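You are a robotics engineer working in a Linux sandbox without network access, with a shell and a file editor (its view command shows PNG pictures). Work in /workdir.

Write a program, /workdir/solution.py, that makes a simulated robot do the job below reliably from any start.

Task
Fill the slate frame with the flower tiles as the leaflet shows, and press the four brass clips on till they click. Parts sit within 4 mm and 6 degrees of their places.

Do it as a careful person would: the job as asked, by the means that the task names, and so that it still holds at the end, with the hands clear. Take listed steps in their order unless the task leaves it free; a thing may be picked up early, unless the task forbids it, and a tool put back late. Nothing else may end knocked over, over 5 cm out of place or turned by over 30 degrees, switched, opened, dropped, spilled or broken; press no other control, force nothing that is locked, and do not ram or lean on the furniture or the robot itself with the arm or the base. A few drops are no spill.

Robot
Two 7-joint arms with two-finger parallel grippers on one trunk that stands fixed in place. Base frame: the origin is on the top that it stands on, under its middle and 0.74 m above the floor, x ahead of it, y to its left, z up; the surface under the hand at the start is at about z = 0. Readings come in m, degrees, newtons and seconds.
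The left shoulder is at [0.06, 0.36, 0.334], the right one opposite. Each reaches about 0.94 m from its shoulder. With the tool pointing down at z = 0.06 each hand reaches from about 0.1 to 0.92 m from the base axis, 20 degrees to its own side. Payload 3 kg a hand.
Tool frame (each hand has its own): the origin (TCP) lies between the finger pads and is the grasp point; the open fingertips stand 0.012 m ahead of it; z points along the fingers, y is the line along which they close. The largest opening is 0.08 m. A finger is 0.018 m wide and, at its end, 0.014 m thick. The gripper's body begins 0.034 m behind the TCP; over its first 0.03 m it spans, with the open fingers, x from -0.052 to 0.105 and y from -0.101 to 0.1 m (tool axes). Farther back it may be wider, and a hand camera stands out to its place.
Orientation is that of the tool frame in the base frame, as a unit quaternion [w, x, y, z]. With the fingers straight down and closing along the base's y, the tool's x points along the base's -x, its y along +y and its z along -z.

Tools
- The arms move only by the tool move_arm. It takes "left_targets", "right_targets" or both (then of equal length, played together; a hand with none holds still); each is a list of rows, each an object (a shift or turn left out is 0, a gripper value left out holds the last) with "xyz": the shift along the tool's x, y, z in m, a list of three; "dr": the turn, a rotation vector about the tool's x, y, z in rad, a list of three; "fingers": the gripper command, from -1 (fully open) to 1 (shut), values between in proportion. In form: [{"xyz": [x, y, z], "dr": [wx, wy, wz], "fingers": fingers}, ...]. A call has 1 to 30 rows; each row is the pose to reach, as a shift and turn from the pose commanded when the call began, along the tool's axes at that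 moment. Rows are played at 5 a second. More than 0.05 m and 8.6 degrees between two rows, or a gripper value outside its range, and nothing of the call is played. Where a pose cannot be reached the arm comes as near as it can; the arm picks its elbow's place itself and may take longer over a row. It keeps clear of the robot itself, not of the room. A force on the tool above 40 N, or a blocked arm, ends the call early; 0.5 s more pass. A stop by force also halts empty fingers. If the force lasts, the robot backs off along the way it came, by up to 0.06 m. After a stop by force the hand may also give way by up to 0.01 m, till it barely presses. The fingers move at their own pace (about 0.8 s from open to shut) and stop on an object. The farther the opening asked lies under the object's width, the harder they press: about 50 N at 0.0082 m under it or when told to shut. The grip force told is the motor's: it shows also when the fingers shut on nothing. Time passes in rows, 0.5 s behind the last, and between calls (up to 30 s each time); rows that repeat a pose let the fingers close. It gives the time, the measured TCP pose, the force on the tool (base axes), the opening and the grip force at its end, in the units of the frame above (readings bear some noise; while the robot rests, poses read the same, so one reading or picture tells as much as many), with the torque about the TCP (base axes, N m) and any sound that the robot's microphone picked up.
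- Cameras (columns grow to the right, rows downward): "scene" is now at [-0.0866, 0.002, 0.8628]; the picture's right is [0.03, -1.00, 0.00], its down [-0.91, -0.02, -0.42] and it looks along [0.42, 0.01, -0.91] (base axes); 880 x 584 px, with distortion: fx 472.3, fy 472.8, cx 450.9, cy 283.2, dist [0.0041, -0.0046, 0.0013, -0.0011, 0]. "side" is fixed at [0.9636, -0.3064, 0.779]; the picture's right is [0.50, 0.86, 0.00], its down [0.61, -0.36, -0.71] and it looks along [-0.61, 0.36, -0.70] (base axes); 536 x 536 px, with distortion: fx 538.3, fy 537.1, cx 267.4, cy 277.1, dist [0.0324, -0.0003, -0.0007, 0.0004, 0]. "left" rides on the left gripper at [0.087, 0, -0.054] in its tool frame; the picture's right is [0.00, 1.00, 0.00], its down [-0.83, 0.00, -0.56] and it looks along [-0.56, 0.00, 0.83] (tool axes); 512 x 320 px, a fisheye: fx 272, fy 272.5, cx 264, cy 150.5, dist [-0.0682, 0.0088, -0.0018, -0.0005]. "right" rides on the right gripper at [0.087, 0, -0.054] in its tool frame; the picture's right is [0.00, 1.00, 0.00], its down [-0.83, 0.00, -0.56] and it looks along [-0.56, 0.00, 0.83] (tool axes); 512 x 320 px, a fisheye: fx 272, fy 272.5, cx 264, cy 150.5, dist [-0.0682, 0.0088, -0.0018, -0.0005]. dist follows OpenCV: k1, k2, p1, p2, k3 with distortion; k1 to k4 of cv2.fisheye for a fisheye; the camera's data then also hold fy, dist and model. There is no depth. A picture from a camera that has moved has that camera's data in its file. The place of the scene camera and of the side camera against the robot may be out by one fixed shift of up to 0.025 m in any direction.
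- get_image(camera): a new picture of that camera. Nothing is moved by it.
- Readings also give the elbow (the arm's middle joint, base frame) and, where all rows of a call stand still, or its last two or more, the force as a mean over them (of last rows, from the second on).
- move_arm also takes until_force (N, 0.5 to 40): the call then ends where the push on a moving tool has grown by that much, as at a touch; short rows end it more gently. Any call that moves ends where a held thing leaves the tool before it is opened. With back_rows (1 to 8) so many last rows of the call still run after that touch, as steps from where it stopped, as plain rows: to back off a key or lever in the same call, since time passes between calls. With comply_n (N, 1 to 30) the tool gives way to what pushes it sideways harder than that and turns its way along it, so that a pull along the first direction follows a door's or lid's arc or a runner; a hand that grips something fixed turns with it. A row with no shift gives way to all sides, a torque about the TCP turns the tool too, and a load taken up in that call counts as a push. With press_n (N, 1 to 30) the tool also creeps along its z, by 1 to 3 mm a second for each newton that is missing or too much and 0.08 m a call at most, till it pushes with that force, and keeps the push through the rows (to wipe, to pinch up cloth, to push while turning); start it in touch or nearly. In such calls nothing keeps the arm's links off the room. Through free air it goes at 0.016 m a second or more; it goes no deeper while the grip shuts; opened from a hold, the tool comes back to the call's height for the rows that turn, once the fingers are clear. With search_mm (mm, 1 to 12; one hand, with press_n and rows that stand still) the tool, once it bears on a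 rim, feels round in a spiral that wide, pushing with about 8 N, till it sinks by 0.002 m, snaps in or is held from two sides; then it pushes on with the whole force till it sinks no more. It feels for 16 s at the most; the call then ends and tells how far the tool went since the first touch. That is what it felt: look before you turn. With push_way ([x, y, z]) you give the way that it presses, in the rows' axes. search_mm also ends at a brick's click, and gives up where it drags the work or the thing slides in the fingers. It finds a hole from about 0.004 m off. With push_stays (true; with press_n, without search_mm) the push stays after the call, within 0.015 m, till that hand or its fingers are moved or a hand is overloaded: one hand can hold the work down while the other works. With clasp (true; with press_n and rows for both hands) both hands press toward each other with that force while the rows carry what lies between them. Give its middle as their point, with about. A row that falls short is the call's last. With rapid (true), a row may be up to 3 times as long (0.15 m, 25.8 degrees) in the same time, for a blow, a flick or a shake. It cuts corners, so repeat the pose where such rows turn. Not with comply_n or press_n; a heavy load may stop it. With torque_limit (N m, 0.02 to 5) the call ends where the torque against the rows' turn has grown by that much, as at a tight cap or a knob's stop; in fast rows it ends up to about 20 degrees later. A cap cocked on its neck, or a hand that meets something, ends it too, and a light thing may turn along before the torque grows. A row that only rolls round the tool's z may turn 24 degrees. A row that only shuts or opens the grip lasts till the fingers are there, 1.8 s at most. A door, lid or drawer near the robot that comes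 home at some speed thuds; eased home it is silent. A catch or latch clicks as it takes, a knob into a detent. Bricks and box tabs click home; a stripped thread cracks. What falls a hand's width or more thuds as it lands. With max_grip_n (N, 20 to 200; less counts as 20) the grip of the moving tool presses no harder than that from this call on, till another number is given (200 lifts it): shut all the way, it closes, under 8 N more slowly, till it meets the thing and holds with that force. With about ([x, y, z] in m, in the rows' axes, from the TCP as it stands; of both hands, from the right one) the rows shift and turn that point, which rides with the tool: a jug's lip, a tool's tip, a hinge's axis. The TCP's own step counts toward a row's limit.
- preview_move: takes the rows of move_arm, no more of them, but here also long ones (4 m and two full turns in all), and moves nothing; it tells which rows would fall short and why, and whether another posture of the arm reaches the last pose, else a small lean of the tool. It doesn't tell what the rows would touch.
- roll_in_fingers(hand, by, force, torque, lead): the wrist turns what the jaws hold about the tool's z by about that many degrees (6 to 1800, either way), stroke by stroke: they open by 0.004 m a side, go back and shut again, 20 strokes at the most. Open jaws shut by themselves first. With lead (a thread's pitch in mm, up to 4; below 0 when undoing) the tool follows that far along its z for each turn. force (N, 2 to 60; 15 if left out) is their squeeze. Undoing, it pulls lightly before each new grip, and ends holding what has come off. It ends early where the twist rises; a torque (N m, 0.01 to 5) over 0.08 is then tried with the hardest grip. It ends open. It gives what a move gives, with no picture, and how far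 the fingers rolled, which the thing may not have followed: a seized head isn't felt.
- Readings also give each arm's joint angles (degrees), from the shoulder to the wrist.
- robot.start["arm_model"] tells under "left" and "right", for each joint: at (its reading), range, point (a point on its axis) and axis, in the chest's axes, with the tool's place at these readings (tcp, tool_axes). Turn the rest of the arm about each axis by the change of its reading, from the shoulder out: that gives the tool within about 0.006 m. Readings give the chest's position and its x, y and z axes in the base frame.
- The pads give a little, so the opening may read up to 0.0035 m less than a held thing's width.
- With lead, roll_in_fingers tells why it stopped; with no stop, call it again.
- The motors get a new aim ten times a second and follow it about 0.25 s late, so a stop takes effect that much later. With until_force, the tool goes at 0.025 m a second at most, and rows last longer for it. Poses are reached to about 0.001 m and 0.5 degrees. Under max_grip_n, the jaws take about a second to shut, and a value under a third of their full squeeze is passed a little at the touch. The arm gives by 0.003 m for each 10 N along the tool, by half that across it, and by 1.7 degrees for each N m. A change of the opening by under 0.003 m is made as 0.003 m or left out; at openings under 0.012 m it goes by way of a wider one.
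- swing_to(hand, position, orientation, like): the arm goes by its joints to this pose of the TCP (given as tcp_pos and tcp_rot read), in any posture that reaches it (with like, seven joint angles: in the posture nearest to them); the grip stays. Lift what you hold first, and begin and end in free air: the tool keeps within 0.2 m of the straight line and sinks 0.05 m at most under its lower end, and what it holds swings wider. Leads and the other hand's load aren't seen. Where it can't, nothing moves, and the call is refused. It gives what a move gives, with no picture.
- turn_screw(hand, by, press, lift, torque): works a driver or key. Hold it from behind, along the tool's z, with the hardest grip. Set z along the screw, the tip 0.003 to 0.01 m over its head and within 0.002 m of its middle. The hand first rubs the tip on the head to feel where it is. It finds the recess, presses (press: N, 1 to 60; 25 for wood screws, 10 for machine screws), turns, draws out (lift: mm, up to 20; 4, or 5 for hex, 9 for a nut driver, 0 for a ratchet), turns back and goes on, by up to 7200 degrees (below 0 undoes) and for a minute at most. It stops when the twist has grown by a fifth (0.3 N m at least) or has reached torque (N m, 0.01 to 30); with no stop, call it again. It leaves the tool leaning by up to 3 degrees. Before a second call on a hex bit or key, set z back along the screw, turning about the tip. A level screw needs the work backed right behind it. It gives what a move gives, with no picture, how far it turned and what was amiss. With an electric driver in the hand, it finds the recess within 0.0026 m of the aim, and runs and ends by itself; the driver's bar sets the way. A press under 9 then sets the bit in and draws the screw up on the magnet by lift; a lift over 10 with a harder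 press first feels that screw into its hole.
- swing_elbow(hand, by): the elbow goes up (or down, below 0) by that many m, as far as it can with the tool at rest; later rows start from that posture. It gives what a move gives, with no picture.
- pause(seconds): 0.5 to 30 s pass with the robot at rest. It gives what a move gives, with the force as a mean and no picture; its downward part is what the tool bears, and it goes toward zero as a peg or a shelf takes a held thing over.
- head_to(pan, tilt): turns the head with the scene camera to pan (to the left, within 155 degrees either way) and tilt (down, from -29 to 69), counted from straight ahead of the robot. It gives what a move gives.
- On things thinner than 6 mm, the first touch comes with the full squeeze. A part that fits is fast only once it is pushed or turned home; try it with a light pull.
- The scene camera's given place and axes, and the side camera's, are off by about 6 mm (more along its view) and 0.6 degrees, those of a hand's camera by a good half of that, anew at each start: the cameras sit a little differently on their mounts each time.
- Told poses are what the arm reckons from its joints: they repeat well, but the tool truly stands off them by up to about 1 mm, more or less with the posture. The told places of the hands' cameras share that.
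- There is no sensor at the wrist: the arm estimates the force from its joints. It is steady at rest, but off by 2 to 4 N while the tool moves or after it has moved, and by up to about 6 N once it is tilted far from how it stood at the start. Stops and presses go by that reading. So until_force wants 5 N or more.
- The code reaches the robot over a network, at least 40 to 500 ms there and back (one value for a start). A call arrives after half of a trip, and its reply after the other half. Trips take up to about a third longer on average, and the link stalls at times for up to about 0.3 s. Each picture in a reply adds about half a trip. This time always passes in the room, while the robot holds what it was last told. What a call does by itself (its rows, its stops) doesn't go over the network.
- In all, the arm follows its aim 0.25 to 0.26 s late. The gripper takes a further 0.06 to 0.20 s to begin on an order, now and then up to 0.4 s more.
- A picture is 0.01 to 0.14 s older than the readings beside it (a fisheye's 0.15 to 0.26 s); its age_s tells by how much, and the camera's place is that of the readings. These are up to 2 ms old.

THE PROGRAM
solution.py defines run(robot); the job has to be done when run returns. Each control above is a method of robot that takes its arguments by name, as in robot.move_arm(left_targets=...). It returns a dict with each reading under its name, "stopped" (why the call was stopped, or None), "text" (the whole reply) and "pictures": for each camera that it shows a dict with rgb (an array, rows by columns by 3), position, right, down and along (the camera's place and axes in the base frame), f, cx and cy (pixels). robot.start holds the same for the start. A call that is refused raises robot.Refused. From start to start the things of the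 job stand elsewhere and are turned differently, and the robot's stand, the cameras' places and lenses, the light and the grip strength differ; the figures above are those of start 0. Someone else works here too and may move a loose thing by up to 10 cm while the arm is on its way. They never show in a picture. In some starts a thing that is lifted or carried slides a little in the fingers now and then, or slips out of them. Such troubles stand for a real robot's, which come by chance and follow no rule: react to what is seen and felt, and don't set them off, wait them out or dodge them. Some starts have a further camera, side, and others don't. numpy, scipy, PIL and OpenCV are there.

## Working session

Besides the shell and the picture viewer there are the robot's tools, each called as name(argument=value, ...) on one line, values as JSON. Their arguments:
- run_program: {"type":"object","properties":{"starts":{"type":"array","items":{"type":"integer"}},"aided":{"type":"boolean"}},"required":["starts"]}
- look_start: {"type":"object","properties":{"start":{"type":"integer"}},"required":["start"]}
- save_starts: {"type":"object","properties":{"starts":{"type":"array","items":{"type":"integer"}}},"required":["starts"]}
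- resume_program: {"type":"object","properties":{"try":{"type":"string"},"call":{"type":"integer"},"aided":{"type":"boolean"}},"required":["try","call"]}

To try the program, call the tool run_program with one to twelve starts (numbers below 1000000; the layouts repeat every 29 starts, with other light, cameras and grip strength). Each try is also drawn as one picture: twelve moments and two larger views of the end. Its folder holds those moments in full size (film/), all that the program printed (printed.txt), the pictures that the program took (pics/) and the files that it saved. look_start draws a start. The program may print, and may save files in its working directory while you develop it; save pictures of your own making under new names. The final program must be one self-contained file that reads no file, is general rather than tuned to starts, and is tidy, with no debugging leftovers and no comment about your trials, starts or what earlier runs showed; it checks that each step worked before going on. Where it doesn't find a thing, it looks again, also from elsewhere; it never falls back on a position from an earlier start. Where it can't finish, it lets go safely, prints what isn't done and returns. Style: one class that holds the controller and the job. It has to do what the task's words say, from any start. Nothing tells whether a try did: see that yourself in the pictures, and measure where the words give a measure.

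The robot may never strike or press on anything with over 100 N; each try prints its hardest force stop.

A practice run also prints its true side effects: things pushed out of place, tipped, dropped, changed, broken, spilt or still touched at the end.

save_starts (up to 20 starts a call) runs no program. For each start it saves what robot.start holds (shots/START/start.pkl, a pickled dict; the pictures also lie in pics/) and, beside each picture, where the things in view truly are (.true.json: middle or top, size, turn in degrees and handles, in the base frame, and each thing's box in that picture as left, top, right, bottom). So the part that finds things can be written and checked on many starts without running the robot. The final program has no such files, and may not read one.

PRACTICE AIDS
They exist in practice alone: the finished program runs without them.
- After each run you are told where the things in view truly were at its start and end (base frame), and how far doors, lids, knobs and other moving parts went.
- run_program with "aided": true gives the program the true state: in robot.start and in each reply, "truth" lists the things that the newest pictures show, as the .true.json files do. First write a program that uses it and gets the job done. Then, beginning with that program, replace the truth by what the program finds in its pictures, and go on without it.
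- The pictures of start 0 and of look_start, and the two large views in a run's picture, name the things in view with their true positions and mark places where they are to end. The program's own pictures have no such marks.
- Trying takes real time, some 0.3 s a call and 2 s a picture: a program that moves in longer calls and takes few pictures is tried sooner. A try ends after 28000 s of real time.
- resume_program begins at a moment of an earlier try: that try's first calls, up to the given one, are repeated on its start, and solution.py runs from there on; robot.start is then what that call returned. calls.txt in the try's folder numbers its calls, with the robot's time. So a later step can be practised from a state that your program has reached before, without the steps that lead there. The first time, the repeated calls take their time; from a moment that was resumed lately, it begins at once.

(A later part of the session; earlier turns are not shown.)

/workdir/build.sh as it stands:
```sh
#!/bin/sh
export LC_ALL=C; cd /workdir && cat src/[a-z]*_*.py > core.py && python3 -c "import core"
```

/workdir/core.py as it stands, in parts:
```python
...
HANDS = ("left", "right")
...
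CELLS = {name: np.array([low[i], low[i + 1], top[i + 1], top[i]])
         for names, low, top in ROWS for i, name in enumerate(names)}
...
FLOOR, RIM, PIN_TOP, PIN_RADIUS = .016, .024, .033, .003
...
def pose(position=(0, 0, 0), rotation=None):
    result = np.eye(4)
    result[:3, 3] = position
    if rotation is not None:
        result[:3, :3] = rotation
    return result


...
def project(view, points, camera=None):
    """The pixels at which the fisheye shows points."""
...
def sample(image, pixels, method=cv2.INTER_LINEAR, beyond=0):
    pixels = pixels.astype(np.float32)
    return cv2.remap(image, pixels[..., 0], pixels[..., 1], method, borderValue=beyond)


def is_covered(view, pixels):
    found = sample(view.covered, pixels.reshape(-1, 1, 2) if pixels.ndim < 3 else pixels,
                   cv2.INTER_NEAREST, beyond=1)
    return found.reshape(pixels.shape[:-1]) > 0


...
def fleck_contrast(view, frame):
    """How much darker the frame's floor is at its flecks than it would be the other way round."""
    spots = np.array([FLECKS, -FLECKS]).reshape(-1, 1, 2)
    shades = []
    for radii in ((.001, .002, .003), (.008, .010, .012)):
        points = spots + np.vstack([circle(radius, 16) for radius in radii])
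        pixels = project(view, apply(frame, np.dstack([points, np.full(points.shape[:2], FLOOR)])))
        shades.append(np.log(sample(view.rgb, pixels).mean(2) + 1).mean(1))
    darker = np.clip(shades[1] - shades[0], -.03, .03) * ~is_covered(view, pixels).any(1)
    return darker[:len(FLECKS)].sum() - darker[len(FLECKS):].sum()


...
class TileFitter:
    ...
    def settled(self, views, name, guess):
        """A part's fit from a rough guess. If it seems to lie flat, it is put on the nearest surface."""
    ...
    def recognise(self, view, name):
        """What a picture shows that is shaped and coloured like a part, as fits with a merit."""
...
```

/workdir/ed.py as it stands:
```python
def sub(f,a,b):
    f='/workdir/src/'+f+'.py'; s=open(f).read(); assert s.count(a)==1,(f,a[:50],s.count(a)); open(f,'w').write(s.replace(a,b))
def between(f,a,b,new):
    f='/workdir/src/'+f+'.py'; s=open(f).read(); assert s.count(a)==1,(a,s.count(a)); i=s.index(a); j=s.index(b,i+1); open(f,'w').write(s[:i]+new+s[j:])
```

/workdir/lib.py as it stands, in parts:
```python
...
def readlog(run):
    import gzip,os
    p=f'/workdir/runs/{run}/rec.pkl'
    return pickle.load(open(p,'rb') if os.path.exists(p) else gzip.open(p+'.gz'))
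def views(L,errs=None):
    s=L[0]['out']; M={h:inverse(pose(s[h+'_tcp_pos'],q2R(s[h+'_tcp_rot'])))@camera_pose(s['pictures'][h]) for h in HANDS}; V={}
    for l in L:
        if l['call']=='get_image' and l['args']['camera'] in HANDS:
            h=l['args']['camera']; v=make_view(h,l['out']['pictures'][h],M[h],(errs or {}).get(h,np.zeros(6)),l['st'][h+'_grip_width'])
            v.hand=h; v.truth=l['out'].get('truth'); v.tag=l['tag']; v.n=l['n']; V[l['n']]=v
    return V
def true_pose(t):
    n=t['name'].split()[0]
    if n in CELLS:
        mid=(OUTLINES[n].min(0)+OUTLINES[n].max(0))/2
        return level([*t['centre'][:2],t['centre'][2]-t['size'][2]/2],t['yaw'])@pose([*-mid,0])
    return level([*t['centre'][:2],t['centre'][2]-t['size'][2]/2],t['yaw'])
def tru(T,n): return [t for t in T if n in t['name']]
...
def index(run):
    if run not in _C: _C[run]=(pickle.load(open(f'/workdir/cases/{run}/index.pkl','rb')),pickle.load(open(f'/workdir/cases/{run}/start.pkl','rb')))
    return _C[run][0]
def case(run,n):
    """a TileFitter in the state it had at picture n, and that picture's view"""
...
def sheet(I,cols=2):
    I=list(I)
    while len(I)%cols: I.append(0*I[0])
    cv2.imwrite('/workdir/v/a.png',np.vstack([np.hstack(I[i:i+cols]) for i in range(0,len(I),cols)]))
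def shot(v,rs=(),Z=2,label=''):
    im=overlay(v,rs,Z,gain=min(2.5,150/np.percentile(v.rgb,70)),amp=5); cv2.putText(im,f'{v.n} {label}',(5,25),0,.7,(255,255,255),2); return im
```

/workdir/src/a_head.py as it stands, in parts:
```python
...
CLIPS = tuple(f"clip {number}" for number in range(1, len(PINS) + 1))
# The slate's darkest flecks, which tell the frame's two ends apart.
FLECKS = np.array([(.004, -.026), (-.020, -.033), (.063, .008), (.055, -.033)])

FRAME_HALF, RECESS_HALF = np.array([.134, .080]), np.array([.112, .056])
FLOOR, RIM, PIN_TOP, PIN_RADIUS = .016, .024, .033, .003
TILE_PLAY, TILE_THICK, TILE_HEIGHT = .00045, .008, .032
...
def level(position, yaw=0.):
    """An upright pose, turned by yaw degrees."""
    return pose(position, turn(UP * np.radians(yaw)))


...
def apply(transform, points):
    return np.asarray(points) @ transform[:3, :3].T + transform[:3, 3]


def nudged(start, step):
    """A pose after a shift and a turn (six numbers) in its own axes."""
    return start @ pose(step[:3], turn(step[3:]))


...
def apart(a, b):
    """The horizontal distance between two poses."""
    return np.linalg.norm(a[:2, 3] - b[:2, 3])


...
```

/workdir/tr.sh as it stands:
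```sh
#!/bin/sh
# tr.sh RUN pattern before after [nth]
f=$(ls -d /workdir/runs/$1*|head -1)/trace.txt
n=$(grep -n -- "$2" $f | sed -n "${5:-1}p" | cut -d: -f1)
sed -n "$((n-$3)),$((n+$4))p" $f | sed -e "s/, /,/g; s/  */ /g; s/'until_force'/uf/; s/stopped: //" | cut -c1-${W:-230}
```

View /workdir/v/a.png

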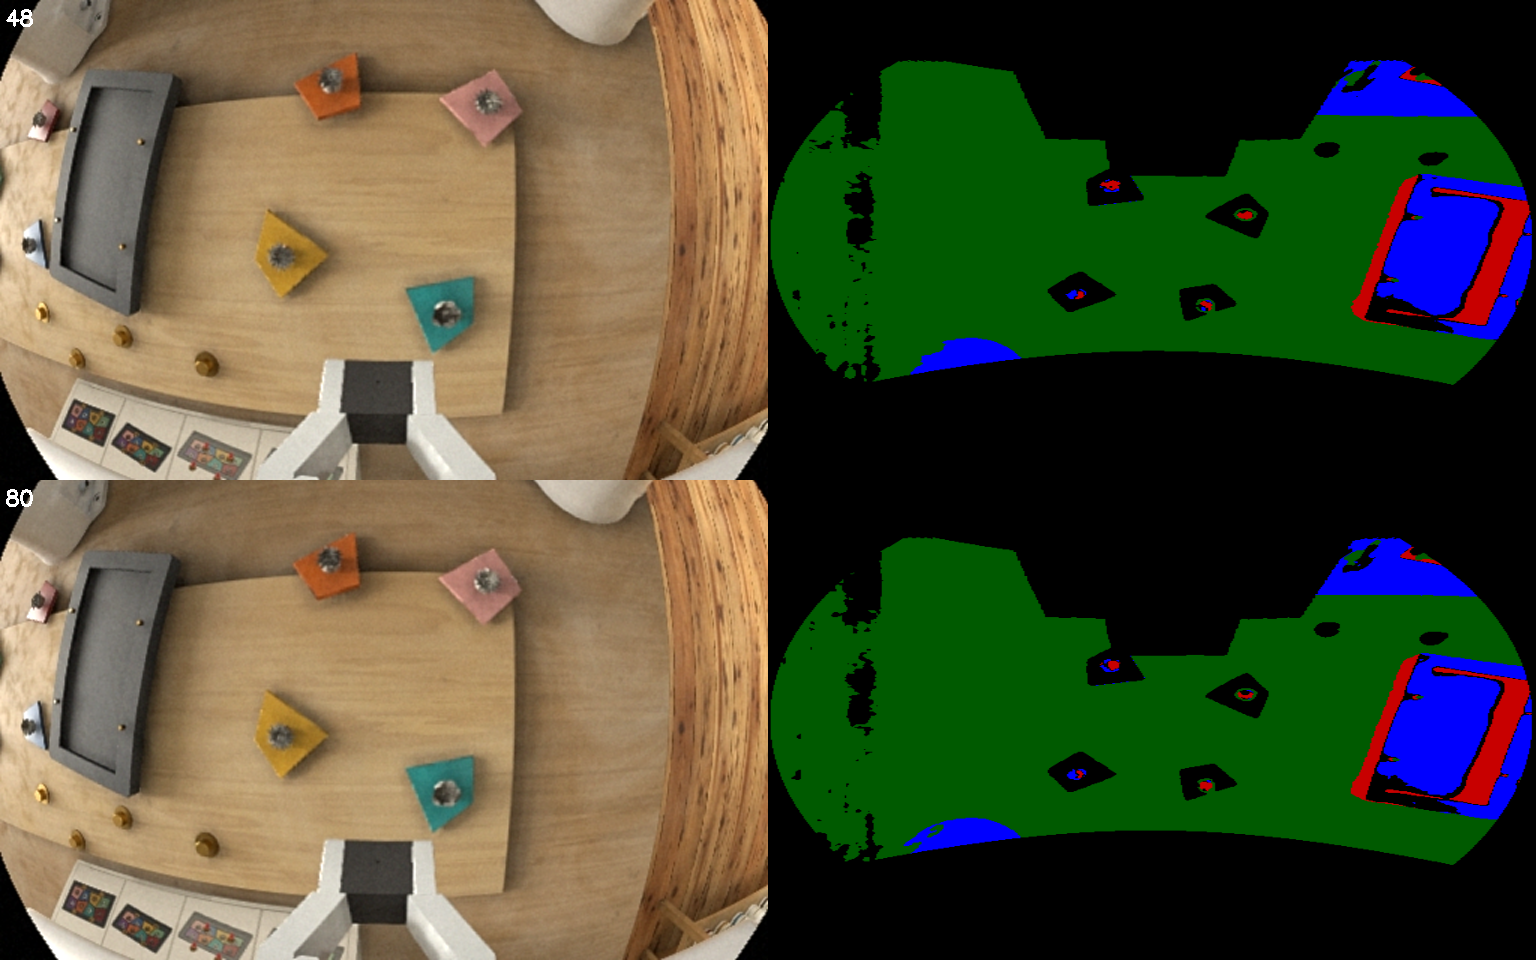

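```bash
cd /workdir && W=170 ./tr.sh 025_start8 "plan red" 0 44 1 | grep -v "^pic\|# plan\|swing"; W=170 ./tr.sh 025_start8 "gap blue" 8 6 1 | grep -v "^pic\|# plan\|swing"; python3 sm.py 025_start21 | cut -c1-200 | head -24
```

```text
plan red ('right',285,64) False
135 325.0 move_ r [-0.2035,-0.674,0.2603] F [-0.6,-1.4,1.0] w 0.0434 0.0 
# find_again 0.2s red lastsup 1.00 ERR [4.3 0.4 0.4] dyaw 0.6 tilt 14/13
138 332.0 move_ r [0.217,-0.3749,0.0563] F [-0.5,1.9,1.9] w 0.0434 0.1 {uf: 12} 
# find_again 0.0s red lastsup 1.00 ERR [ 4. 0.5 -0.1] dyaw 0.6 tilt 14/13
140 334.4 move_ r [0.1927,-0.3681,0.0353] F [0.1,1.5,2.6] w 0.0434 0.0 {uf: 12} 
141 336.1 move_ r [0.1929,-0.3682,0.0354] F [0.1,1.4,2.8] w 0.0273 45.5 
143 339.2 move_ r [0.2154,-0.3744,0.1082] F [-0.6,0.9,2.2] w 0.0273 45.0 
# take 0.3s red sup 1.00 held [-20.8 0.21 16.39] head -74.9 tilt 64.2 ERR [4. 0.4 0.3] dyaw 0.5 tilt 14/13
# free_spot 0.2s 
146 344.6 move_ r [0.2519,-0.024,0.0645] F [-1.5,2.8,1.0] w 0.0273 45.1 {uf: 9} 
147 347.0 move_ r [0.2522,-0.0237,0.0398] F [-0.2,1.7,1.8] w 0.0273 44.9 {uf: 9} stopped in row 8 (right hand): the force on the tool changed by as much as was asked; the
148 348.5 move_ r [0.2522,-0.0237,0.0397] F [-0.4,1.7,2.0] w 0.0363 0.1 
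149 350.6 move_ r [0.3017,-0.0106,0.0799] F [-1.7,1.4,2.3] w 0.0363 0.0 
plan red ('left',30,0) True
154 361.1 move_ l [-0.2036,0.674,0.2598] F [-0.9,-0.2,-1.4] w 0.0434 0.1 
# find_again 0.2s red lastsup 0.82 ERR [-34.5 -26.6 0.5] dyaw -1.2 tilt 0/0
158 373.1 move_ l [0.254,-0.0194,0.0685] F [-2.7,1.8,-0.2] w 0.0434 0.0 {uf: 12} 
# find_again 0.2s red lastsup 0.61 ERR [ 3.6 11.5 -7.3] dyaw 103.8 tilt 17/0
# take diag AttributeError("'NoneType' object has no attribute 'name'")
PRINT red: it lies otherwise than was thought
160 374.9 move_ l [0.254,-0.0194,0.0685] F [-2.7,1.9,-0.3] w 0.0434 0.1 
161 376.2 move_ l [0.2538,-0.019,0.0978] F [-1.8,1.0,-1.2] w 0.0434 0.0 
162 377.1 move_ l [0.2538,-0.0192,0.0977] F [-1.8,1.0,-1.2] w 0.0434 0.1 
plan red ('right',345,12) False
166 387.4 move_ r [-0.2032,-0.6742,0.2597] F [0.5,-0.7,1.8] w 0.0443 0.0 
# watch_load 0.0s blue sup 1.00 held [-0.43 1.54 23.76] head -0.4 tilt 0.2 ERR [-0.2 -1.5 0.4] dyaw -0.0 tilt 1/1
# follow_frame 0.0s sup 1.00 doubt [0.19 0.11 0.1 ] at [ 290.51 -205.71] 166.90 ERR [-0.5 0.3 1.5] dyaw -0.1 tilt 1/1
495 952.4 move_ l [0.2679,-0.1732,0.0642] F [-1.9,0.8,-0.1] w 0.0254 45.6 {uf: 9} 
# watch_load 0.0s blue sup 0.81 held [ 1.27 -0.68 27.57] head -0.6 tilt 1.4 ERR [ 1.9 0.1 -3.3] dyaw 0.2 tilt 2/1
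# follow_frame 0.0s sup 0.93 doubt [0.15 0.1 0.1 ] at [ 290.17 -206. ] 166.95 ERR [-0.8 -0. 1.5] dyaw -0.1 tilt 1/1
497 953.7 move_ l [0.2643,-0.1749,0.0682] F [-1.4,-0.2,1.0] w 0.0254 44.9 {uf: 9} 
498 955.8 move_ l [0.2654,-0.1746,0.0511] F [1.4,0.4,4.6] w 0.0254 44.6 {uf: 9} 
gap blue [ 0.6 -0.1 -4.3] -0.004311327486022351
499 957.7 move_ l [0.2654,-0.1746,0.0511] F [0.1,-0.3,0.0] w 0.0366 0.0 
500 959.8 move_ l [0.2641,-0.1728,0.1145] F [0.0,-0.5,-0.6] w 0.0366 0.0 
# follow_frame 0.0s sup 1.00 doubt [0.22 0.11 0.11] at [ 291.06 -205.88] 166.83 ERR [0.1 0.1 1.5] dyaw -0.2 tilt 1/1
seat blue 0.91 [ 1.1 0.7 -0. -0. 0. 0.3]
502 962.0 move_ r [-0.2033,-0.6741,0.2597] F [2.0,-0.4,0.6] w 0.08 0.1 
025_start21 flecks -0.003 
  teal L 105 0 gap -1.4 seat 0.99 [-0.4 -0.1 0. 0. 0. 0.2] 
  red L 105 -12 stage ! ! ! ! 
  red L 210 0 gap 4.4 gap -1.1 seat 1.0 [ 0.5 0.3 0. 0. 0. -0. ] 
  purple R 195 0 stage 
  purple L 0 0 gap 6.0 gap 1.9 seat 1.0 [-0.5 -0.4 0. 0. -0. -0.5] ! 
  orange R 225 0 stage ! 
  orange L 0 0 gap 7.1 gap 6.6 gap -0.9 seat 0.99 [-0.9 -0.7 0. 0. -0. 1.1] 
  yellow L 255 0 stage 
  yellow L 75 0 gap -1.4 seat 0.94 [-1.3 0.6 0. 0. -0. 0.2] 
  green R 105 -24 stage 
  green L 135 0 gap 8.8 gap 8.9 gap 6.8 <green: it didn't go in> 
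  green R 135 0 gap 0.4 seat 1.0 [-0.4 0.2 0. 0. 0. 0.1] 
  pink R 0 0 stage 
  pink L 90 0 <pink: the frame isn't where it was> 
  pink L 90 0 gap 2.8 gap 2.8 gap -1.3 seat 0.84 [-2.1 0.3 0. -0. -0. -0.4] 
  blue L 135 0 gap 5.4 gap 1.9 seat 0.65 [-2.3 0.5 0. -0. 0. -0.2] ! 
  check 1.0 [-.4 1. 1.3 .3 -.4 -.4] 1.0 [.4 .9 1.8 -.1 .4 -.4] 1.0 [-.1 .3 .2 -1.1 -1.7 -.4] 1.0 [-.9 .9 .9 -1.6 .6 -.6] 0.74 [.1 .6 1.8 -.7 .4 -.1] 1.0 [.1 .8 2.1 -1.3 -.5 -.1] 0.83 [-2.3 .7 -.3 -2. 
  blue L 45 0 stage ! 
  blue L 135 0 gap -2.1 seat 1.0 [-1.4 -0.5 0. 0. 0. -0.7] 
  check 1.0 [-.3 1.1 1.1 .9 -1. -.5] 1.0 [.3 1.2 1.3 -.3 .5 -.3] 1.0 [.3 .4 -.4 -1. -1.3 -.3] 1.0 [-.7 .7 .1 -.3 .7 -.2] 0.99 [-.8 .5 1. -.7 -.6 -.8] 1.0 [-.4 .9 1.7 -1.3 -.7 . ] 0.98 [-1.4 .5 -.4 -1.
  clip 3 L 30 0 gap 8.9 gap 7.6 gap 1.9 [snap 22.0] 
  clip 4 L 30 0 <clip 4: the frame isn't where it was> 
  clip 4 L 15 0 gap 0.7 [snap 15.9] 0.76 [1.1 -.3 .2 .3 -.1 -. ] 0.94 [1.2 -.3 .9 -.7 -.5 -. ] <clip 1: no hand has room at the frame> <clip 1: no hand has room at the frame> <clip 1: no hand has room
```

```bash
cd /workdir && grep -n "follow_frame\|calibrate\|#   frame\|^plan\|PRINT" runs/025_start21/trace.txt | sed 's/doubt \[[^]]*\]//; s/  */ /g' | cut -c1-140 | head -34; W=150 ./tr.sh 025_start21 "follow_frame" 3 7 1
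```

```text
16:# frame [ 208. -138. 12.] ERR [-2. 0.3 1.5] dyaw 0.1 tilt 0/1
36:# calibrate 0.6s left sup 1.00 mount [ 0.07 -0.57 0.05 0.16 -0.06 -0.03] ERR [ 0.8 -0.6 1.5] dyaw 0.1 tilt 1/1
44:# calibrate 0.5s right sup 1.00 mount [ 1.3 2.33 -2.87 -0.11 -0.27 -0.16] ERR [0.4 0.1 1.4] dyaw 0.2 tilt 1/1
50:# follow_frame 0.0s sup 1.00 at [ 210.58 -138.77] 3.01 ERR [ 0.6 -0.8 1.4] dyaw 0.0 tilt 1/1
68:# frame [ 254. -137. 12.] ERR [-0.2 0.3 1.5] dyaw 0.4 tilt 0/1
88:# calibrate 0.6s left sup 1.00 mount [ 0.16 -0.66 0.44 0.18 -0.07 -0.04] ERR [ 0.1 -0.3 1.5] dyaw 0.3 tilt 1/1
98:# calibrate 0.5s right sup 1.00 mount [ 1.24 2.12 -2.83 -0.18 -0.24 -0.08] ERR [-0. 0.6 1.5] dyaw 0.3 tilt 1/1
127:plan teal ('left', 105, 0) True
143:# follow_frame 0.0s sup 1.00 at [ 254.11 -137.3 ] -176.65 ERR [ 0.1 -0.3 1.5] dyaw -179.7 tilt 1/1
147:# follow_frame 0.0s sup 0.90 at [ 254.22 -137.5 ] -176.66 ERR [ 0.2 -0.5 1.5] dyaw -179.7 tilt 1/1
154:# follow_frame 0.0s sup 1.00 at [ 254.19 -137.45] -176.70 ERR [ 0.2 -0.4 1.5] dyaw -179.7 tilt 1/1
157:plan red ('left', 105, -12) False
184:plan red ('left', 210, 0) True
200:# follow_frame 0.0s sup 1.00 at [ 254.27 -137.2 ] -176.80 ERR [ 0.3 -0.2 1.5] dyaw -179.8 tilt 1/1
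204:# follow_frame 0.0s sup 0.98 at [ 253.85 -137.12] -176.80 ERR [-0.1 -0.1 1.5] dyaw -179.8 tilt 1/1
213:# follow_frame 0.0s sup 1.00 at [ 254.02 -137.47] -176.77 ERR [ 0. -0.5 1.5] dyaw -179.8 tilt 1/1
218:plan purple ('right', 195, 0) False
241:plan purple ('left', 0, 0) True
257:# follow_frame 0.0s sup 1.00 at [ 254.31 -137.36] -176.77 ERR [ 0.3 -0.4 1.5] dyaw -179.8 tilt 1/1
261:# follow_frame 0.0s sup 0.98 at [ 254.36 -137.52] -176.73 ERR [ 0.4 -0.5 1.5] dyaw -179.7 tilt 1/1
270:# follow_frame 0.0s sup 1.00 at [ 254.32 -137.62] -176.70 ERR [ 0.3 -0.6 1.5] dyaw -179.7 tilt 1/1
276:plan orange ('right', 225, 0) False
301:plan orange ('left', 0, 0) True
318:# follow_frame 0.0s sup 1.00 at [ 254.15 -137.78] -176.67 ERR [ 0.1 -0.8 1.5] dyaw -179.7 tilt 1/1
322:# follow_frame 0.0s sup 1.00 at [ 254.22 -137.93] -176.70 ERR [ 0.2 -0.9 1.5] dyaw -179.7 tilt 1/1
333:# follow_frame 0.0s sup 1.00 at [ 254.31 -137.9 ] -176.63 ERR [ 0.3 -0.9 1.5] dyaw -179.6 tilt 1/1
336:plan yellow ('left', 255, 0) False
356:plan yellow ('left', 75, 0) True
372:# follow_frame 0.0s sup 0.99 at [ 254.57 -137.89] -176.62 ERR [ 0.6 -0.9 1.5] dyaw -179.6 tilt 1/1
376:# follow_frame 0.0s sup 0.98 at [ 254.47 -138.28] -176.66 ERR [ 0.5 -1.3 1.5] dyaw -179.7 tilt 1/1
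383:# follow_frame 0.0s sup 1.00 at [ 254.5 -137.85] -176.59 ERR [ 0.5 -0.8 1.5] dyaw -179.6 tilt 1/1
387:plan green ('right', 105, -24) False
408:plan green ('left', 135, 0) True
425:# follow_frame 0.0s sup 0.95 at [ 253.97 -137.93] -176.59 ERR [-0. -0.9 1.5] dyaw -179.6 tilt 1/1
35 99.5 swing l [0.3081,-0.1321,0.1315] F [0.5,-0.5,0.4] w 0.0503 0.0 
36 100.8 swing l [0.3078,-0.1325,0.1068] F [1.3,-1.3,0.0] w 0.0503 0.0 
pic 37
# follow_frame 0.0s sup 1.00 doubt [0.14 0.27 0.15] at [ 210.58 -138.77] 3.01 ERR [ 0.6 -0.8 1.4] dyaw 0.0 tilt 1/1
38 104.8 move_ l [0.3078,-0.1335,0.0567] F [0.7,0.0,0.5] w 0.0503 0.1 {uf: 9} 
39 108.0 move_ l [0.3082,-0.1335,0.0413] F [0.4,-0.4,0.0] w 0.0503 0.1 {uf: 15} 
40 113.4 move_ l [0.3561,-0.1317,0.0417] F [-10.4,-2.2,2.1] w 0.0503 0.1 {uf: 32} 
41 114.6 move_ l [0.3561,-0.1315,0.0416] F [-2.9,-1.4,0.8] w 0.0505 0.3 
42 117.0 move_ l [0.3571,-0.1306,0.0958] F [1.5,1.2,-0.3] w 0.0503 0.1 
43 119.1 move_ l [0.3571,-0.1306,0.0964] F [1.5,0.4,0.1] w 0.0 28.2 
44 123.0 swing l [0.3694,0.39,0.3007] F [0.3,-0.5,-0.9] w 0.0 28.7 
```

```bash
cd /workdir && cat > z2.py <<'E'
from lib import *
import core
fit0=core.fit; R=[]
def fit(*a,**k):
    R.append(fit0(*a,**k)); return R[-1]
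core.fit=fit
I=[]
for run,n,name in [('025_start8',157,'red'),('025_start8',159,'red')]:
    f,v=case(run,n); r=f.settled([v],name,f.parts[name]); print(r.support,[(x.support,x.pose[:3,3]) for x in f.recognise(v,name)])
    I.append(shot(v,[r],1.5))
f,v=case('025_start8',496); I.append(shot(v,[],1.5))
for n,c in index('025_start21').items():
    if 'push_frame' in c['snap']['stack']: I.append(shot(case('025_start21',n)[1],[],1.5))
sheet(I)
E
python3 z2.py
```

```text
0.8181818181818182 [(np.float64(0.8181818181818182), array([ 0.25, -0.02,  0.01])), (np.float64(0.5945945945945946), array([ 0.25, -0.02,  0.01]))]
0.05405405405405406 [(np.float64(0.640625), array([0.29, 0.02, 0.  ])), (np.float64(0.6129032258064516), array([0.29, 0.01, 0.01]))]
```

View /workdir/v/a.png

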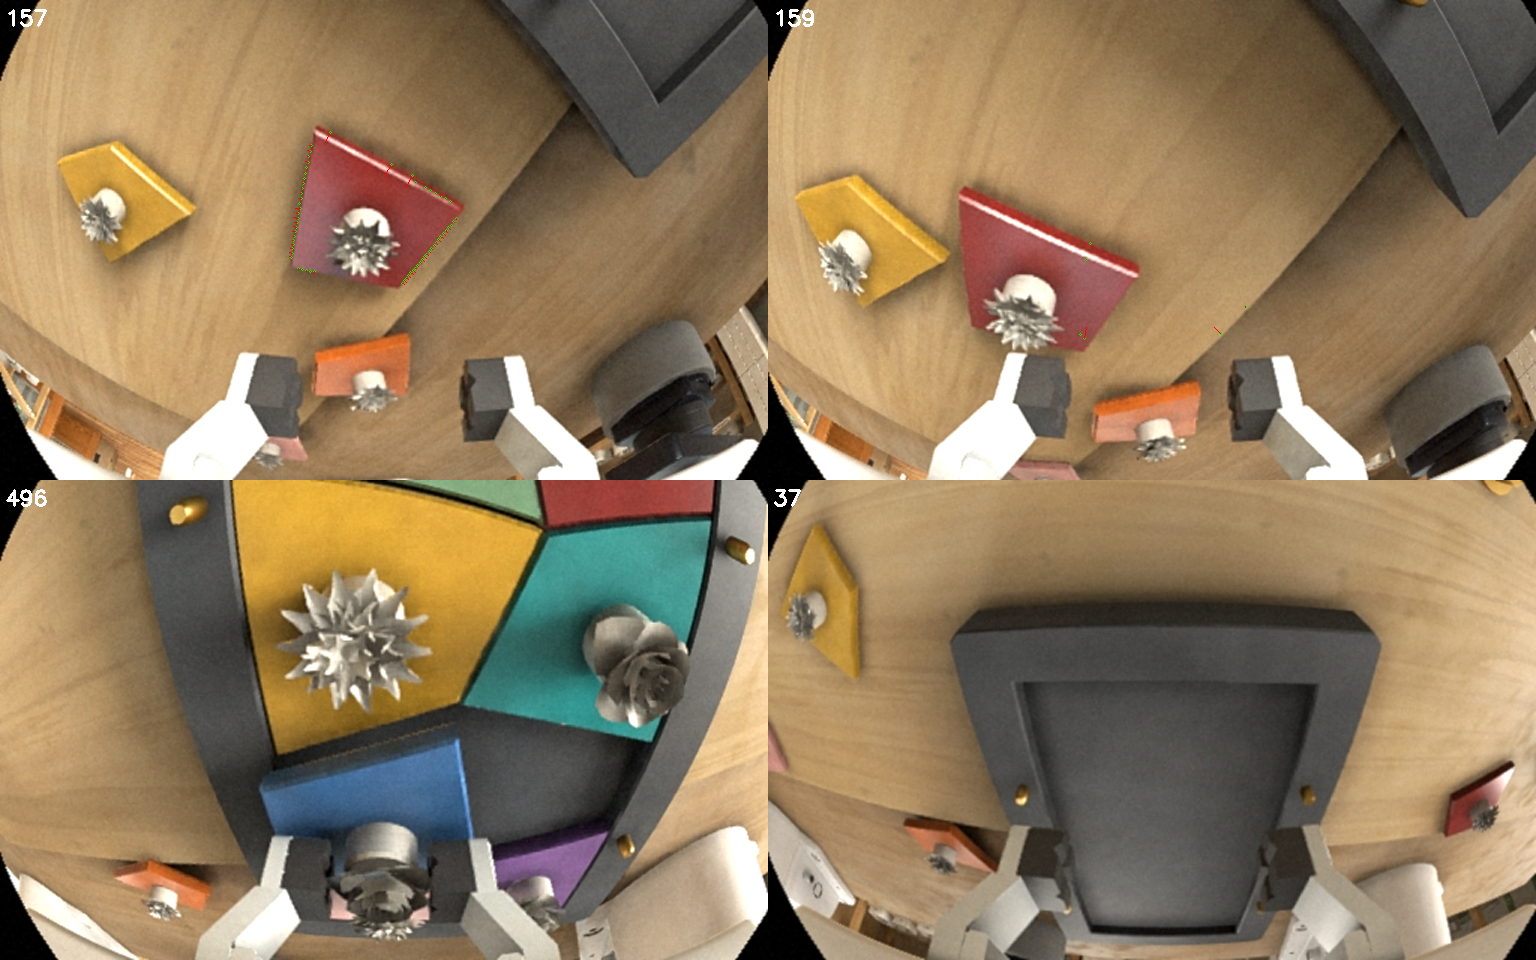

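```bash
cd /workdir && grep -n "follow_frame\|^plan\|PRINT" runs/025_start21/trace.txt | sed 's/doubt \[[^]]*\]//; s/  */ /g' | cut -c1-120 | sed -n '31,46p'; W=190 ./tr.sh 025_start21 "plan green" 14 -1 2 >/dev/null;  W=170 ./tr.sh 025_start21 "gap green" 8 10 1 | grep -v "^pic\|# plan"; W=170 ./tr.sh 025_start21 "PRINT pink" 16 6 1 | grep -v "# plan"
```

```text
448:plan green ('right', 135, 0) True
464:# follow_frame 0.0s sup 1.00 at [ 254.07 -137.58] -176.57 ERR [ 0.1 -0.6 1.5] dyaw -179.6 tilt 1/1
468:# follow_frame 0.0s sup 0.95 at [ 253.91 -137.36] -176.50 ERR [-0.1 -0.4 1.5] dyaw -179.5 tilt 1/1
475:# follow_frame 0.0s sup 1.00 at [ 253.86 -137.28] -176.54 ERR [-0.1 -0.3 1.5] dyaw -179.5 tilt 1/1
478:plan pink ('right', 0, 0) False
499:plan pink ('left', 90, 0) True
518:# follow_frame 0.3s sup 0.98 at [ 228.68 -234.37] 145.36 ERR [ 0.7 -0.4 1.5] dyaw 179.4 tilt 0/1
519:PRINT pink: the frame isn't where it was
528:plan pink ('left', 90, 0) True
544:# follow_frame 0.0s sup 0.92 at [ 229.5 -235.3] 145.65 ERR [ 1.5 -1.3 1.5] dyaw 179.6 tilt 0/1
548:# follow_frame 0.0s sup 0.92 at [ 229.61 -236.02] 145.75 ERR [ 1.6 -2. 1.5] dyaw 179.7 tilt 0/1
560:# follow_frame 0.0s sup 0.86 at [ 230.48 -234.93] 145.58 ERR [ 1.5 -0.9 1.5] dyaw -179.4 tilt 0/1
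563:plan blue ('left', 135, 0) True
580:# follow_frame 0.0s sup 0.75 at [ 230.36 -235.36] 145.56 ERR [ 1.4 -1.4 1.5] dyaw -179.4 tilt 0/1
584:# follow_frame 0.0s sup 0.78 at [ 230.75 -235.78] 145.53 ERR [ 1.7 -1.8 1.5] dyaw -179.5 tilt 0/1
593:# follow_frame 0.0s sup 0.82 at [ 230.06 -235.06] 145.53 ERR [ 1.1 -1.1 1.5] dyaw -179.5 tilt 0/1
# watch_load 0.0s green sup 0.75 held [-0.32 0.12 23.76] head 135.1 tilt 0.3 ERR [-0.6 -2.3 -0.1] dyaw 0.4 tilt 1/1
# follow_frame 0.0s sup 0.95 doubt [0.21 0.19 0.14] at [ 253.97 -137.93] -176.59 ERR [-0. -0.9 1.5] dyaw -179.6 tilt 1/1
303 691.1 move_ l [0.3342,-0.1065,0.0657] F [1.0,0.5,-1.0] w 0.0228 37.5 {uf: 9} 
# watch_load 0.0s green sup 0.88 held [ 5. -1.04 21.9 ] head 135.3 tilt 1.2 ERR [-5.1 0.1 1.8] dyaw 0.3 tilt 1/1
# follow_frame 0.0s sup 1.00 doubt [0.24 0.23 0.18] at [ 254.18 -137.95] -176.52 ERR [ 0.2 -0.9 1.5] dyaw -179.5 tilt 1/1
305 693.3 move_ l [0.3393,-0.1089,0.0633] F [0.9,0.9,-1.6] w 0.0228 36.6 {uf: 9} 
306 695.1 move_ l [0.3393,-0.1092,0.0597] F [-0.1,0.3,1.5] w 0.0228 37.2 {uf: 9} stopped in row 4 (left hand): the force on the tool changed by as much as was asked; the 
gap green [ 0.2 -0.1 8.8] 0.008766886370506224
307 697.1 move_ l [0.3395,-0.11,0.0598] F [-0.9,2.1,13.0] w 0.0228 36.4 {'press_n': 14} 
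gap green [ 0.4 -1. 8.9] 0.00885139250564266
308 704.4 move_ l [0.3349,-0.1077,0.0578] F [-0.4,-0.5,0.0] w 0.0226 37.2 {'press_n': 10,'search_mm': 4} the left tool went since the first touch: [-0.0047,0.0023,-0.0019
gap green [-3.7 1.6 6.8] 0.006813335983075798
PRINT green: it didn't go in
309 706.4 move_ l [0.3358,-0.1075,0.0958] F [0.8,-0.2,-1.0] w 0.0226 37.2 
# free_spot 0.1s 
311 708.4 swing l [0.3358,-0.1073,0.1205] F [0.6,-0.2,-1.1] w 0.0226 36.8 
312 713.9 swing l [0.2766,0.022,0.0958] F [0.4,0.1,-0.7] w 0.0226 36.6 
313 716.3 move_ l [0.2764,0.0219,0.0609] F [0.4,0.0,-1.5] w 0.0226 36.8 {uf: 9} 
# find_again 0.2s pink lastsup 0.95 ERR [ 0.1 -0.6 0.5] dyaw 0.1 tilt 0/0
358 822.8 move_ l [0.2763,0.0212,0.0678] F [1.6,1.4,-1.5] w 0.0437 0.0 {uf: 12} 
pic 359
# find_again 0.1s pink lastsup 0.99 ERR [ 0.1 -0.6 0.5] dyaw 0.1 tilt 0/0
360 826.0 move_ l [0.2766,0.0208,0.0357] F [0.9,0.3,-0.6] w 0.0437 0.1 {uf: 12} 
361 827.8 move_ l [0.2765,0.0208,0.0359] F [1.0,0.2,-0.3] w 0.0276 37.1 
pic 362
363 831.1 move_ l [0.2763,0.0211,0.0969] F [0.7,0.8,-2.1] w 0.0276 37.1 
# take 0.4s pink sup 1.00 held [-1.66 -0.47 23.9 ] head 90.3 tilt 0.2 ERR [-0.1 0.8 0.5] dyaw -0.3 tilt 0/0
364 835.7 swing l [0.1694,-0.1126,0.0956] F [-0.1,0.5,-1.5] w 0.0276 36.8 
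pic 365
# watch_load 0.0s pink sup 0.97 held [-1.33 -0.14 23.91] head 90.5 tilt 0.3 ERR [0.3 1. 0.2] dyaw -0.1 tilt 1/1
366 837.8 move_ l [0.169,-0.1132,0.0976] F [-0.2,0.4,-1.5] w 0.0276 37.1 
367 840.5 swing l [0.3702,-0.137,0.3003] F [1.0,1.1,-2.3] w 0.0276 37.0 
pic 368
# follow_frame 0.3s sup 0.98 doubt [0.22 0.26 0.17] at [ 228.68 -234.37] 145.36 ERR [ 0.7 -0.4 1.5] dyaw 179.4 tilt 0/1
PRINT pink: the frame isn't where it was
369 843.0 move_ l [0.3817,-0.1367,0.3177] F [-0.4,0.9,-1.3] w 0.0276 36.8 
# free_spot 0.1s 
371 849.5 swing l [0.2768,0.0058,0.0973] F [1.5,1.0,-0.8] w 0.0276 36.9 
372 851.9 move_ l [0.2767,0.0062,0.0612] F [0.0,2.1,-0.4] w 0.0276 36.5 {uf: 9} 
373 854.7 move_ l [0.2764,0.0057,0.0357] F [-0.7,3.6,5.6] w 0.0276 37.2 {uf: 9} stopped in row 8 (left hand): the force on the tool changed by as much as was asked; the c
374 856.5 move_ l [0.2764,0.0057,0.0356] F [0.7,0.9,-0.8] w 0.0355 0.1 
```

```bash
cd /workdir && cat > mv.py <<'E'
"""python3 mv.py RUN_startS: when things moved (aided runs)"""
from lib import *
for run in sys.argv[1:]:
    last={}
    for n,c in index(run).items():
        ld=c['snap']['load']
        for t in c['truth'] or []:
            k=t['name'].split()[0]
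            if k=='brass' or 'yaw' not in t: continue
            p=np.array(t['centre'])
            if k in last and np.linalg.norm(p-last[k][0])>(.004 if k in CELLS else .0015) and not (ld and ld.name==k) and not last[k][2]:
                print(run,k,'pics',last[k][1],n,((p-last[k][0])*1e3).round(),'yaw',last[k][3],t['yaw'],'tilt',t['tilt'],c['snap']['stack'][-3:])
            last[k]=(p,n,bool(ld and ld.name==k),t['yaw'])
E
python3 mv.py 025_start21 025_start8 025_start24 | cut -c1-170;  W=150 ./tr.sh 025_start21 "PRINT clip 4" 12 1 1 | grep -v "# plan"
```

```text
025_start21 slate pics 37 45 [44.  1.  0.] yaw 3.0 3.0 tilt 1 ['survey', 'overview', 'gaze']
025_start21 slate pics 345 357 [-26. -97.   0.] yaw 3.0 -34.0 tilt 1 ['<lambda>', 'fit_part', 'take']
025_start21 green pics 345 357 [ -26. -151.    0.] yaw -177.0 145.0 tilt 1 ['<lambda>', 'fit_part', 'take']
025_start21 yellow pics 345 357 [ -16. -117.    1.] yaw -177.0 146.0 tilt 1 ['<lambda>', 'fit_part', 'take']
025_start21 red pics 345 357 [ -55. -143.    0.] yaw -177.0 145.0 tilt 1 ['<lambda>', 'fit_part', 'take']
025_start21 teal pics 345 357 [ -46. -109.    0.] yaw -176.0 146.0 tilt 1 ['<lambda>', 'fit_part', 'take']
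025_start21 orange pics 345 357 [-35. -74.  -1.] yaw -175.0 147.0 tilt 1 ['<lambda>', 'fit_part', 'take']
025_start21 purple pics 345 357 [-28. -42.  -1.] yaw -176.0 146.0 tilt 1 ['<lambda>', 'fit_part', 'take']
025_start8 slate pics 38 46 [28. -5.  0.] yaw 167.0 167.0 tilt 1 ['survey', 'overview', 'gaze']
025_start24 slate pics 40 48 [51.  1.  1.] yaw -87.0 -88.0 tilt 1 ['survey', 'overview', 'gaze']
025_start24 slate pics 82 90 [3. 0. 0.] yaw -88.0 -88.0 tilt 1 ['survey', 'overview', 'gaze']
025_start24 panel pics 82 92 [2. 0. 0.] yaw -90.0 -90.0 tilt 0 ['survey', 'overview', 'gaze']
025_start24 pink pics 414 418 [ 123. -140.  -12.] yaw -85.0 32.0 tilt 25 ['<lambda>', 'fit_part', 'take']
025_start24 pink pics 418 420 [  3.   4. -28.] yaw 32.0 33.0 tilt 4 ['<lambda>', 'fit_part', 'take']
521 1179.7 move_ l [0.495,-0.25,0.0288] F [0.1,1.1,-0.6] w 0.0289 0.1 {uf: 12} 
522 1181.7 move_ l [0.495,-0.2499,0.0288] F [0.2,0.8,-0.5] w 0.016 36.6 
pic 523
524 1185.5 move_ l [0.4948,-0.2498,0.1071] F [0.0,1.6,-1.3] w 0.016 37.0 
# take 0.3s clip 4 sup 1.00 held [-0.81 -0.59 16.8 ] head 30.1 tilt 0.1 ERR [ 1.8 0.1 -0.7] dyaw 0.0 tilt 0/0
525 1192.0 swing l [0.2199,-0.1512,0.0891] F [-0.6,0.9,-0.5] w 0.016 37.0 
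pic 526
# watch_load 0.0s clip 4 sup 1.00 held [-0.8 -0.67 16.8 ] head 30.1 tilt 0.1 ERR [-1.4 1.7 0.3] dyaw 0.0 tilt 0/0
527 1194.5 move_ l [0.2196,-0.151,0.1069] F [-0.6,1.1,-0.8] w 0.016 37.0 
528 1200.3 swing l [0.3696,-0.2342,0.2999] F [0.6,1.1,-0.4] w 0.016 36.7 
pic 529
# follow_frame 0.3s sup 0.97 doubt [0.22 0.21 0.16] at [ 229.47 -234.48] 145.17 ERR [ 0.5 -0.5 1.5] dyaw -179.8 tilt 0/1
PRINT clip 4: the frame isn't where it was
530 1202.9 move_ l [0.3813,-0.2345,0.3185] F [0.0,1.1,0.0] w 0.016 36.9 
```

```bash
cd /workdir
cat > z3.py <<'E'
from lib import *
I=[]
for run in ('025_start21','025_start8','025_start24'):
    ns=[n for n,c in index(run).items() if 'calibrate' in c['snap']['stack']]; ns=[n for n in ns if n>ns[-1]-30]
    fN,_=case(run,[n for n in index(run) if n>ns[-1]][0]); fr=fN.parts['frame']; S=[]; ev=[]
    for n in ns:
        f,v=case(run,n); v.camera=nudged(nudged(v.camera,-f.mount_errors[v.hand]),fN.mount_errors[v.hand])
        t=true_pose(tru(v.truth,'slate')[0]); F=fr if (fr[:3,0]@t[:3,0])>0 else fr@level((0,0,0),180)
        g=np.dstack(np.meshgrid(np.arange(-112,112,.5),np.arange(56,-56,-.5)))/1e3
        px=project(v,apply(F,np.dstack([g,np.full(g.shape[:2],FLOOR)]))); im=np.log(sample(v.rgb,px).mean(2)+1)
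        d=cv2.GaussianBlur(im,(0,0),3)-cv2.GaussianBlur(im,(0,0),20); d[is_covered(v,px)]=0; S.append(np.clip(d,-.05,.05)); ev.append(fleck_contrast(v,F))
    print(run,np.round(np.array(ev)*1e3))
    I+= [np.clip(128+x*4000,0,255).astype('u1') for x in (np.mean(S,0),S[0],S[len(S)//2+1])]
sheet(I,3)
E
python3 z3.py
```

```text
025_start21 [ -9. -63. -46.  40.  54.  -3.  -7.   3.   5.]
025_start8 [149. 163. 113.  94. 105.  97. 117. 120.]
025_start24 [ 62.   5.  47.  26.  99.  91.  49. 106.  14.  74.]
```

View /workdir/v/a.png

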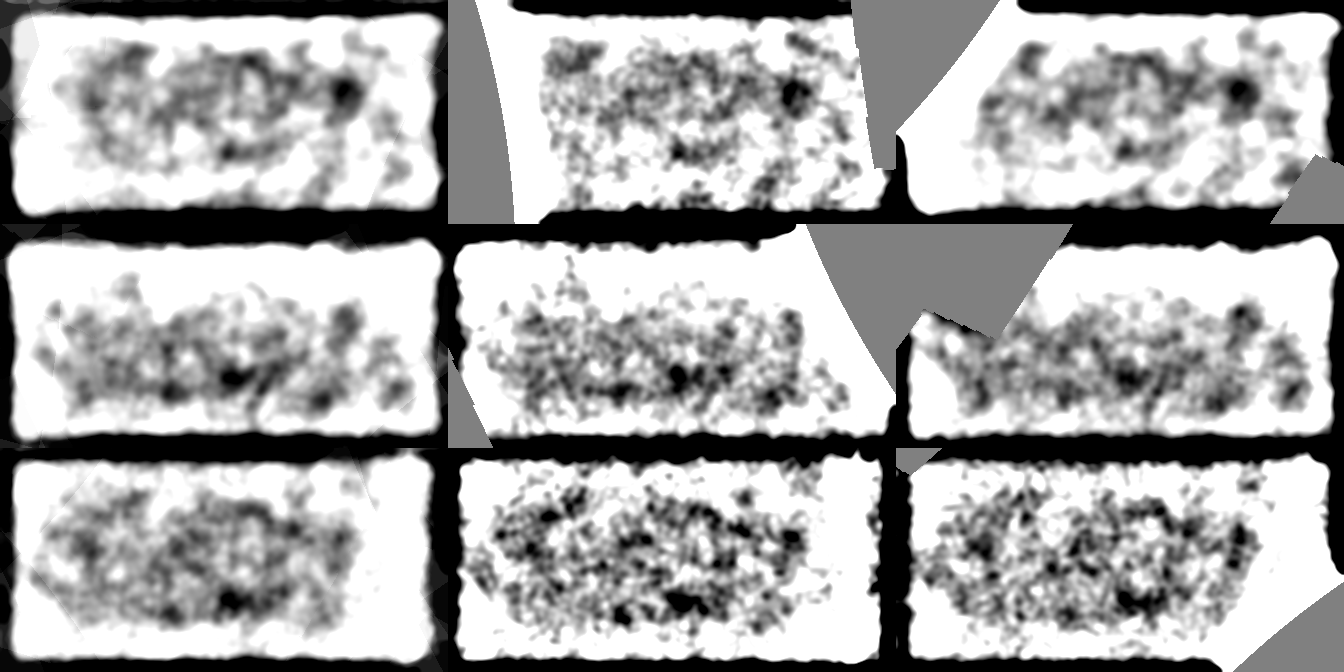

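```bash
cd /workdir && ls runs/*/rec.pkl* | tr '\n' ' '; cat > z3.py <<'E'
from lib import *
D={}
for run in ('025_start21','025_start8','025_start24'):
    ns=[n for n,c in index(run).items() if 'calibrate' in c['snap']['stack']]; ns=[n for n in ns if n>ns[-1]-30]
    fN,_=case(run,[n for n in index(run) if n>ns[-1]][0]); fr=fN.parts['frame']; S=[]; ev=[]
    for n in ns:
        f,v=case(run,n); v.camera=nudged(nudged(v.camera,-f.mount_errors[v.hand]),fN.mount_errors[v.hand])
        t=true_pose(tru(v.truth,'slate')[0]); F=fr if (fr[:3,0]@t[:3,0])>0 else fr@level((0,0,0),180)
        g=np.dstack(np.meshgrid(np.arange(-112,112.1,.5),np.arange(-56,56.1,.5)))/1e3
        px=project(v,apply(F,np.dstack([g,np.full(g.shape[:2],FLOOR)]))); im=np.log(sample(v.rgb,px).mean(2)+1)
        d=cv2.GaussianBlur(im,(0,0),4)-2*cv2.GaussianBlur(im,(0,0),10)+cv2.GaussianBlur(cv2.GaussianBlur(im,(0,0),10),(0,0),10); d[cv2.dilate(is_covered(v,px).astype('u1'),np.ones((50,50)))>0]=np.nan; S.append(d); ev.append((v,F))
    D[run]=(np.nan_to_num(np.nanmedian(S,0)),ev)
T=np.mean([d for d,_ in D.values()],0); A=T-T[::-1,::-1]; ok=(abs(g[...,0])<.088)&(abs(g[...,1])<.031)
sheet([np.clip(128+x*8000,0,255).astype('u1')[::-1] for x in [d for d,_ in D.values()]+[T,A*ok/1.4]],3)
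B=A*ok; P=[]
for k in range(12):
    i=np.unravel_index(B.argmin(),B.shape); P.append(g[i]); print((g[i]*1e3).round(),round(B[i]*1e3,1),[round((d[i]-d[::-1,::-1][i])*1e3) for d,_ in D.values()]); B[np.linalg.norm(g-g[i],axis=2)<.01]=0
pickle.dump(np.array(P),open('flecks.pkl','wb'))
E
python3 z3.py 2>&1 | grep -v Warn
```

```text
runs/009_start0/rec.pkl runs/010_start0/rec.pkl runs/011_start0/rec.pkl runs/012_start0/rec.pkl runs/013_start1/rec.pkl runs/013_start2/rec.pkl runs/013_start24/rec.pkl runs/013_start4/rec.pkl runs/014_start10/rec.pkl runs/014_start13/rec.pkl runs/014_start21/rec.pkl runs/014_start22/rec.pkl runs/014_start27/rec.pkl runs/014_start6/rec.pkl runs/017_start0/rec.pkl runs/021_start0/rec.pkl runs/025_start21/rec.pkl.gz runs/025_start24/rec.pkl.gz runs/025_start8/rec.pkl.gz [-9. 30.] -18.4 [-19, -25, -11]
[85. -1.] -17.3 [-15, -20, -17]
[-28. -27.] -17.2 [-17, -13, -22]
[-84.  16.] -16.1 [-17, -27, -5]
[-11.  10.] -16.0 [-13, -21, -14]
[-28. -10.] -15.3 [-19, -13, -14]
[-68.   9.] -15.3 [-15, -18, -13]
[ 4. -0.] -14.7 [-14, -13, -17]
[33. 15.] -14.7 [-10, -15, -19]
[28.  0.] -13.9 [-9, -16, -17]
[76. 30.] -13.6 [-8, -20, -12]
[-25.   8.] -13.2 [-8, -16, -16]
```

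View /workdir/v/a.png

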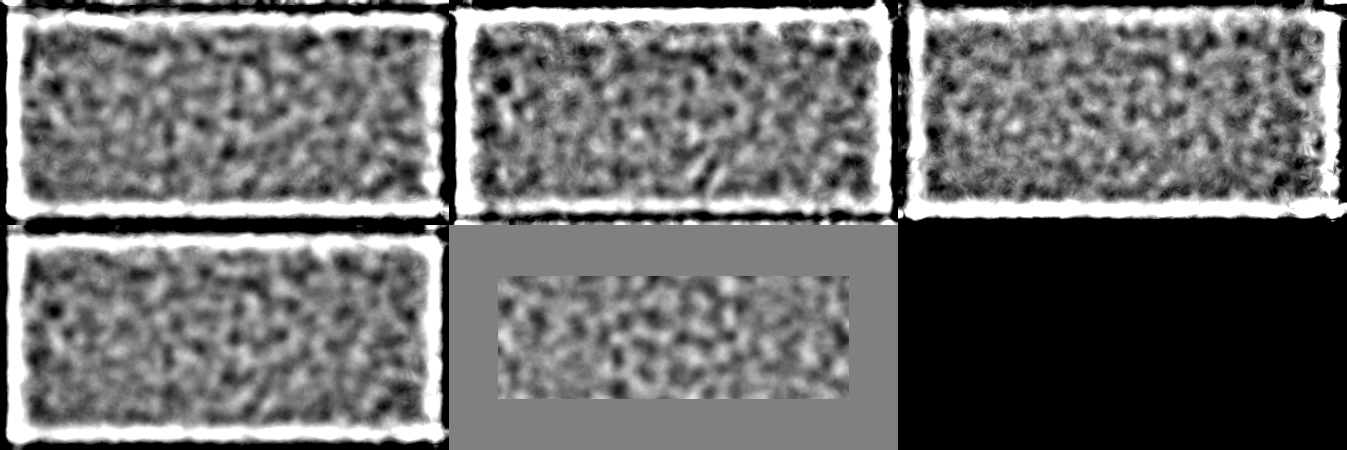

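```bash
cd /workdir && python3 - <<'E'
from ed import *
between('a_head',"# The slate's darkest flecks","\nFRAME_HALF",'''# Dark flecks of the slate's floor, which tell the frame's two ends apart.
FLECKS = .001 * np.array([(-9, 30), (85, -1), (-28, -27), (-84, 16), (-11, 10), (-28, -10),
                          (-68, 9), (4, 0), (33, 15), (28, 0), (76, 30), (-25, 8)])
''')
sub('bb_find','((.001, .002, .003), (.008, .010, .012))','((.001, .002, .0025), (.0045, .0055, .0065))')
E
./build.sh; cat > z4.py <<'E'
from lib import *
for run in ('013_start1','013_start2','013_start4','013_start24','017_start0','021_start0'):
    L=readlog(run); V=[v for v in views(L).values() if v.tag in('cal','calibrate')]; ev=[]
    for h in HANDS:
        W=[v for v in V if v.hand==h][:5]
        if not W or not W[0].truth: continue
        t=true_pose(tru(W[0].truth,'slate')[0]); t[2,3]=.012
        r=fit(W,'frame',t,(.01,.01,.0005,.05,.05,.05),(14,8,4,2.5,2.5),mount_spread=(.004,)*3+(.008,)*3)
        for v in W: v.camera=nudged(v.camera,r.mount); ev.append(fleck_contrast(v,r.pose))
    print(run,np.round(np.array(ev)*1e3))
E
python3 z4.py
```

```text
013_start1 [266. 225. 289. 256. 235. 276. 368.]
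013_start2 [291. 212. 163. 231. 266. 257. 277. 298.]
013_start4 [257. 260. 243. 224. 275. 324. 221. 280.]
013_start24 [328. 240. 263. 289. 244. 265. 432.]
017_start0 []
021_start0 [272. 236. 236. 235. 212. 301. 229. 153. 249. 271.]
```

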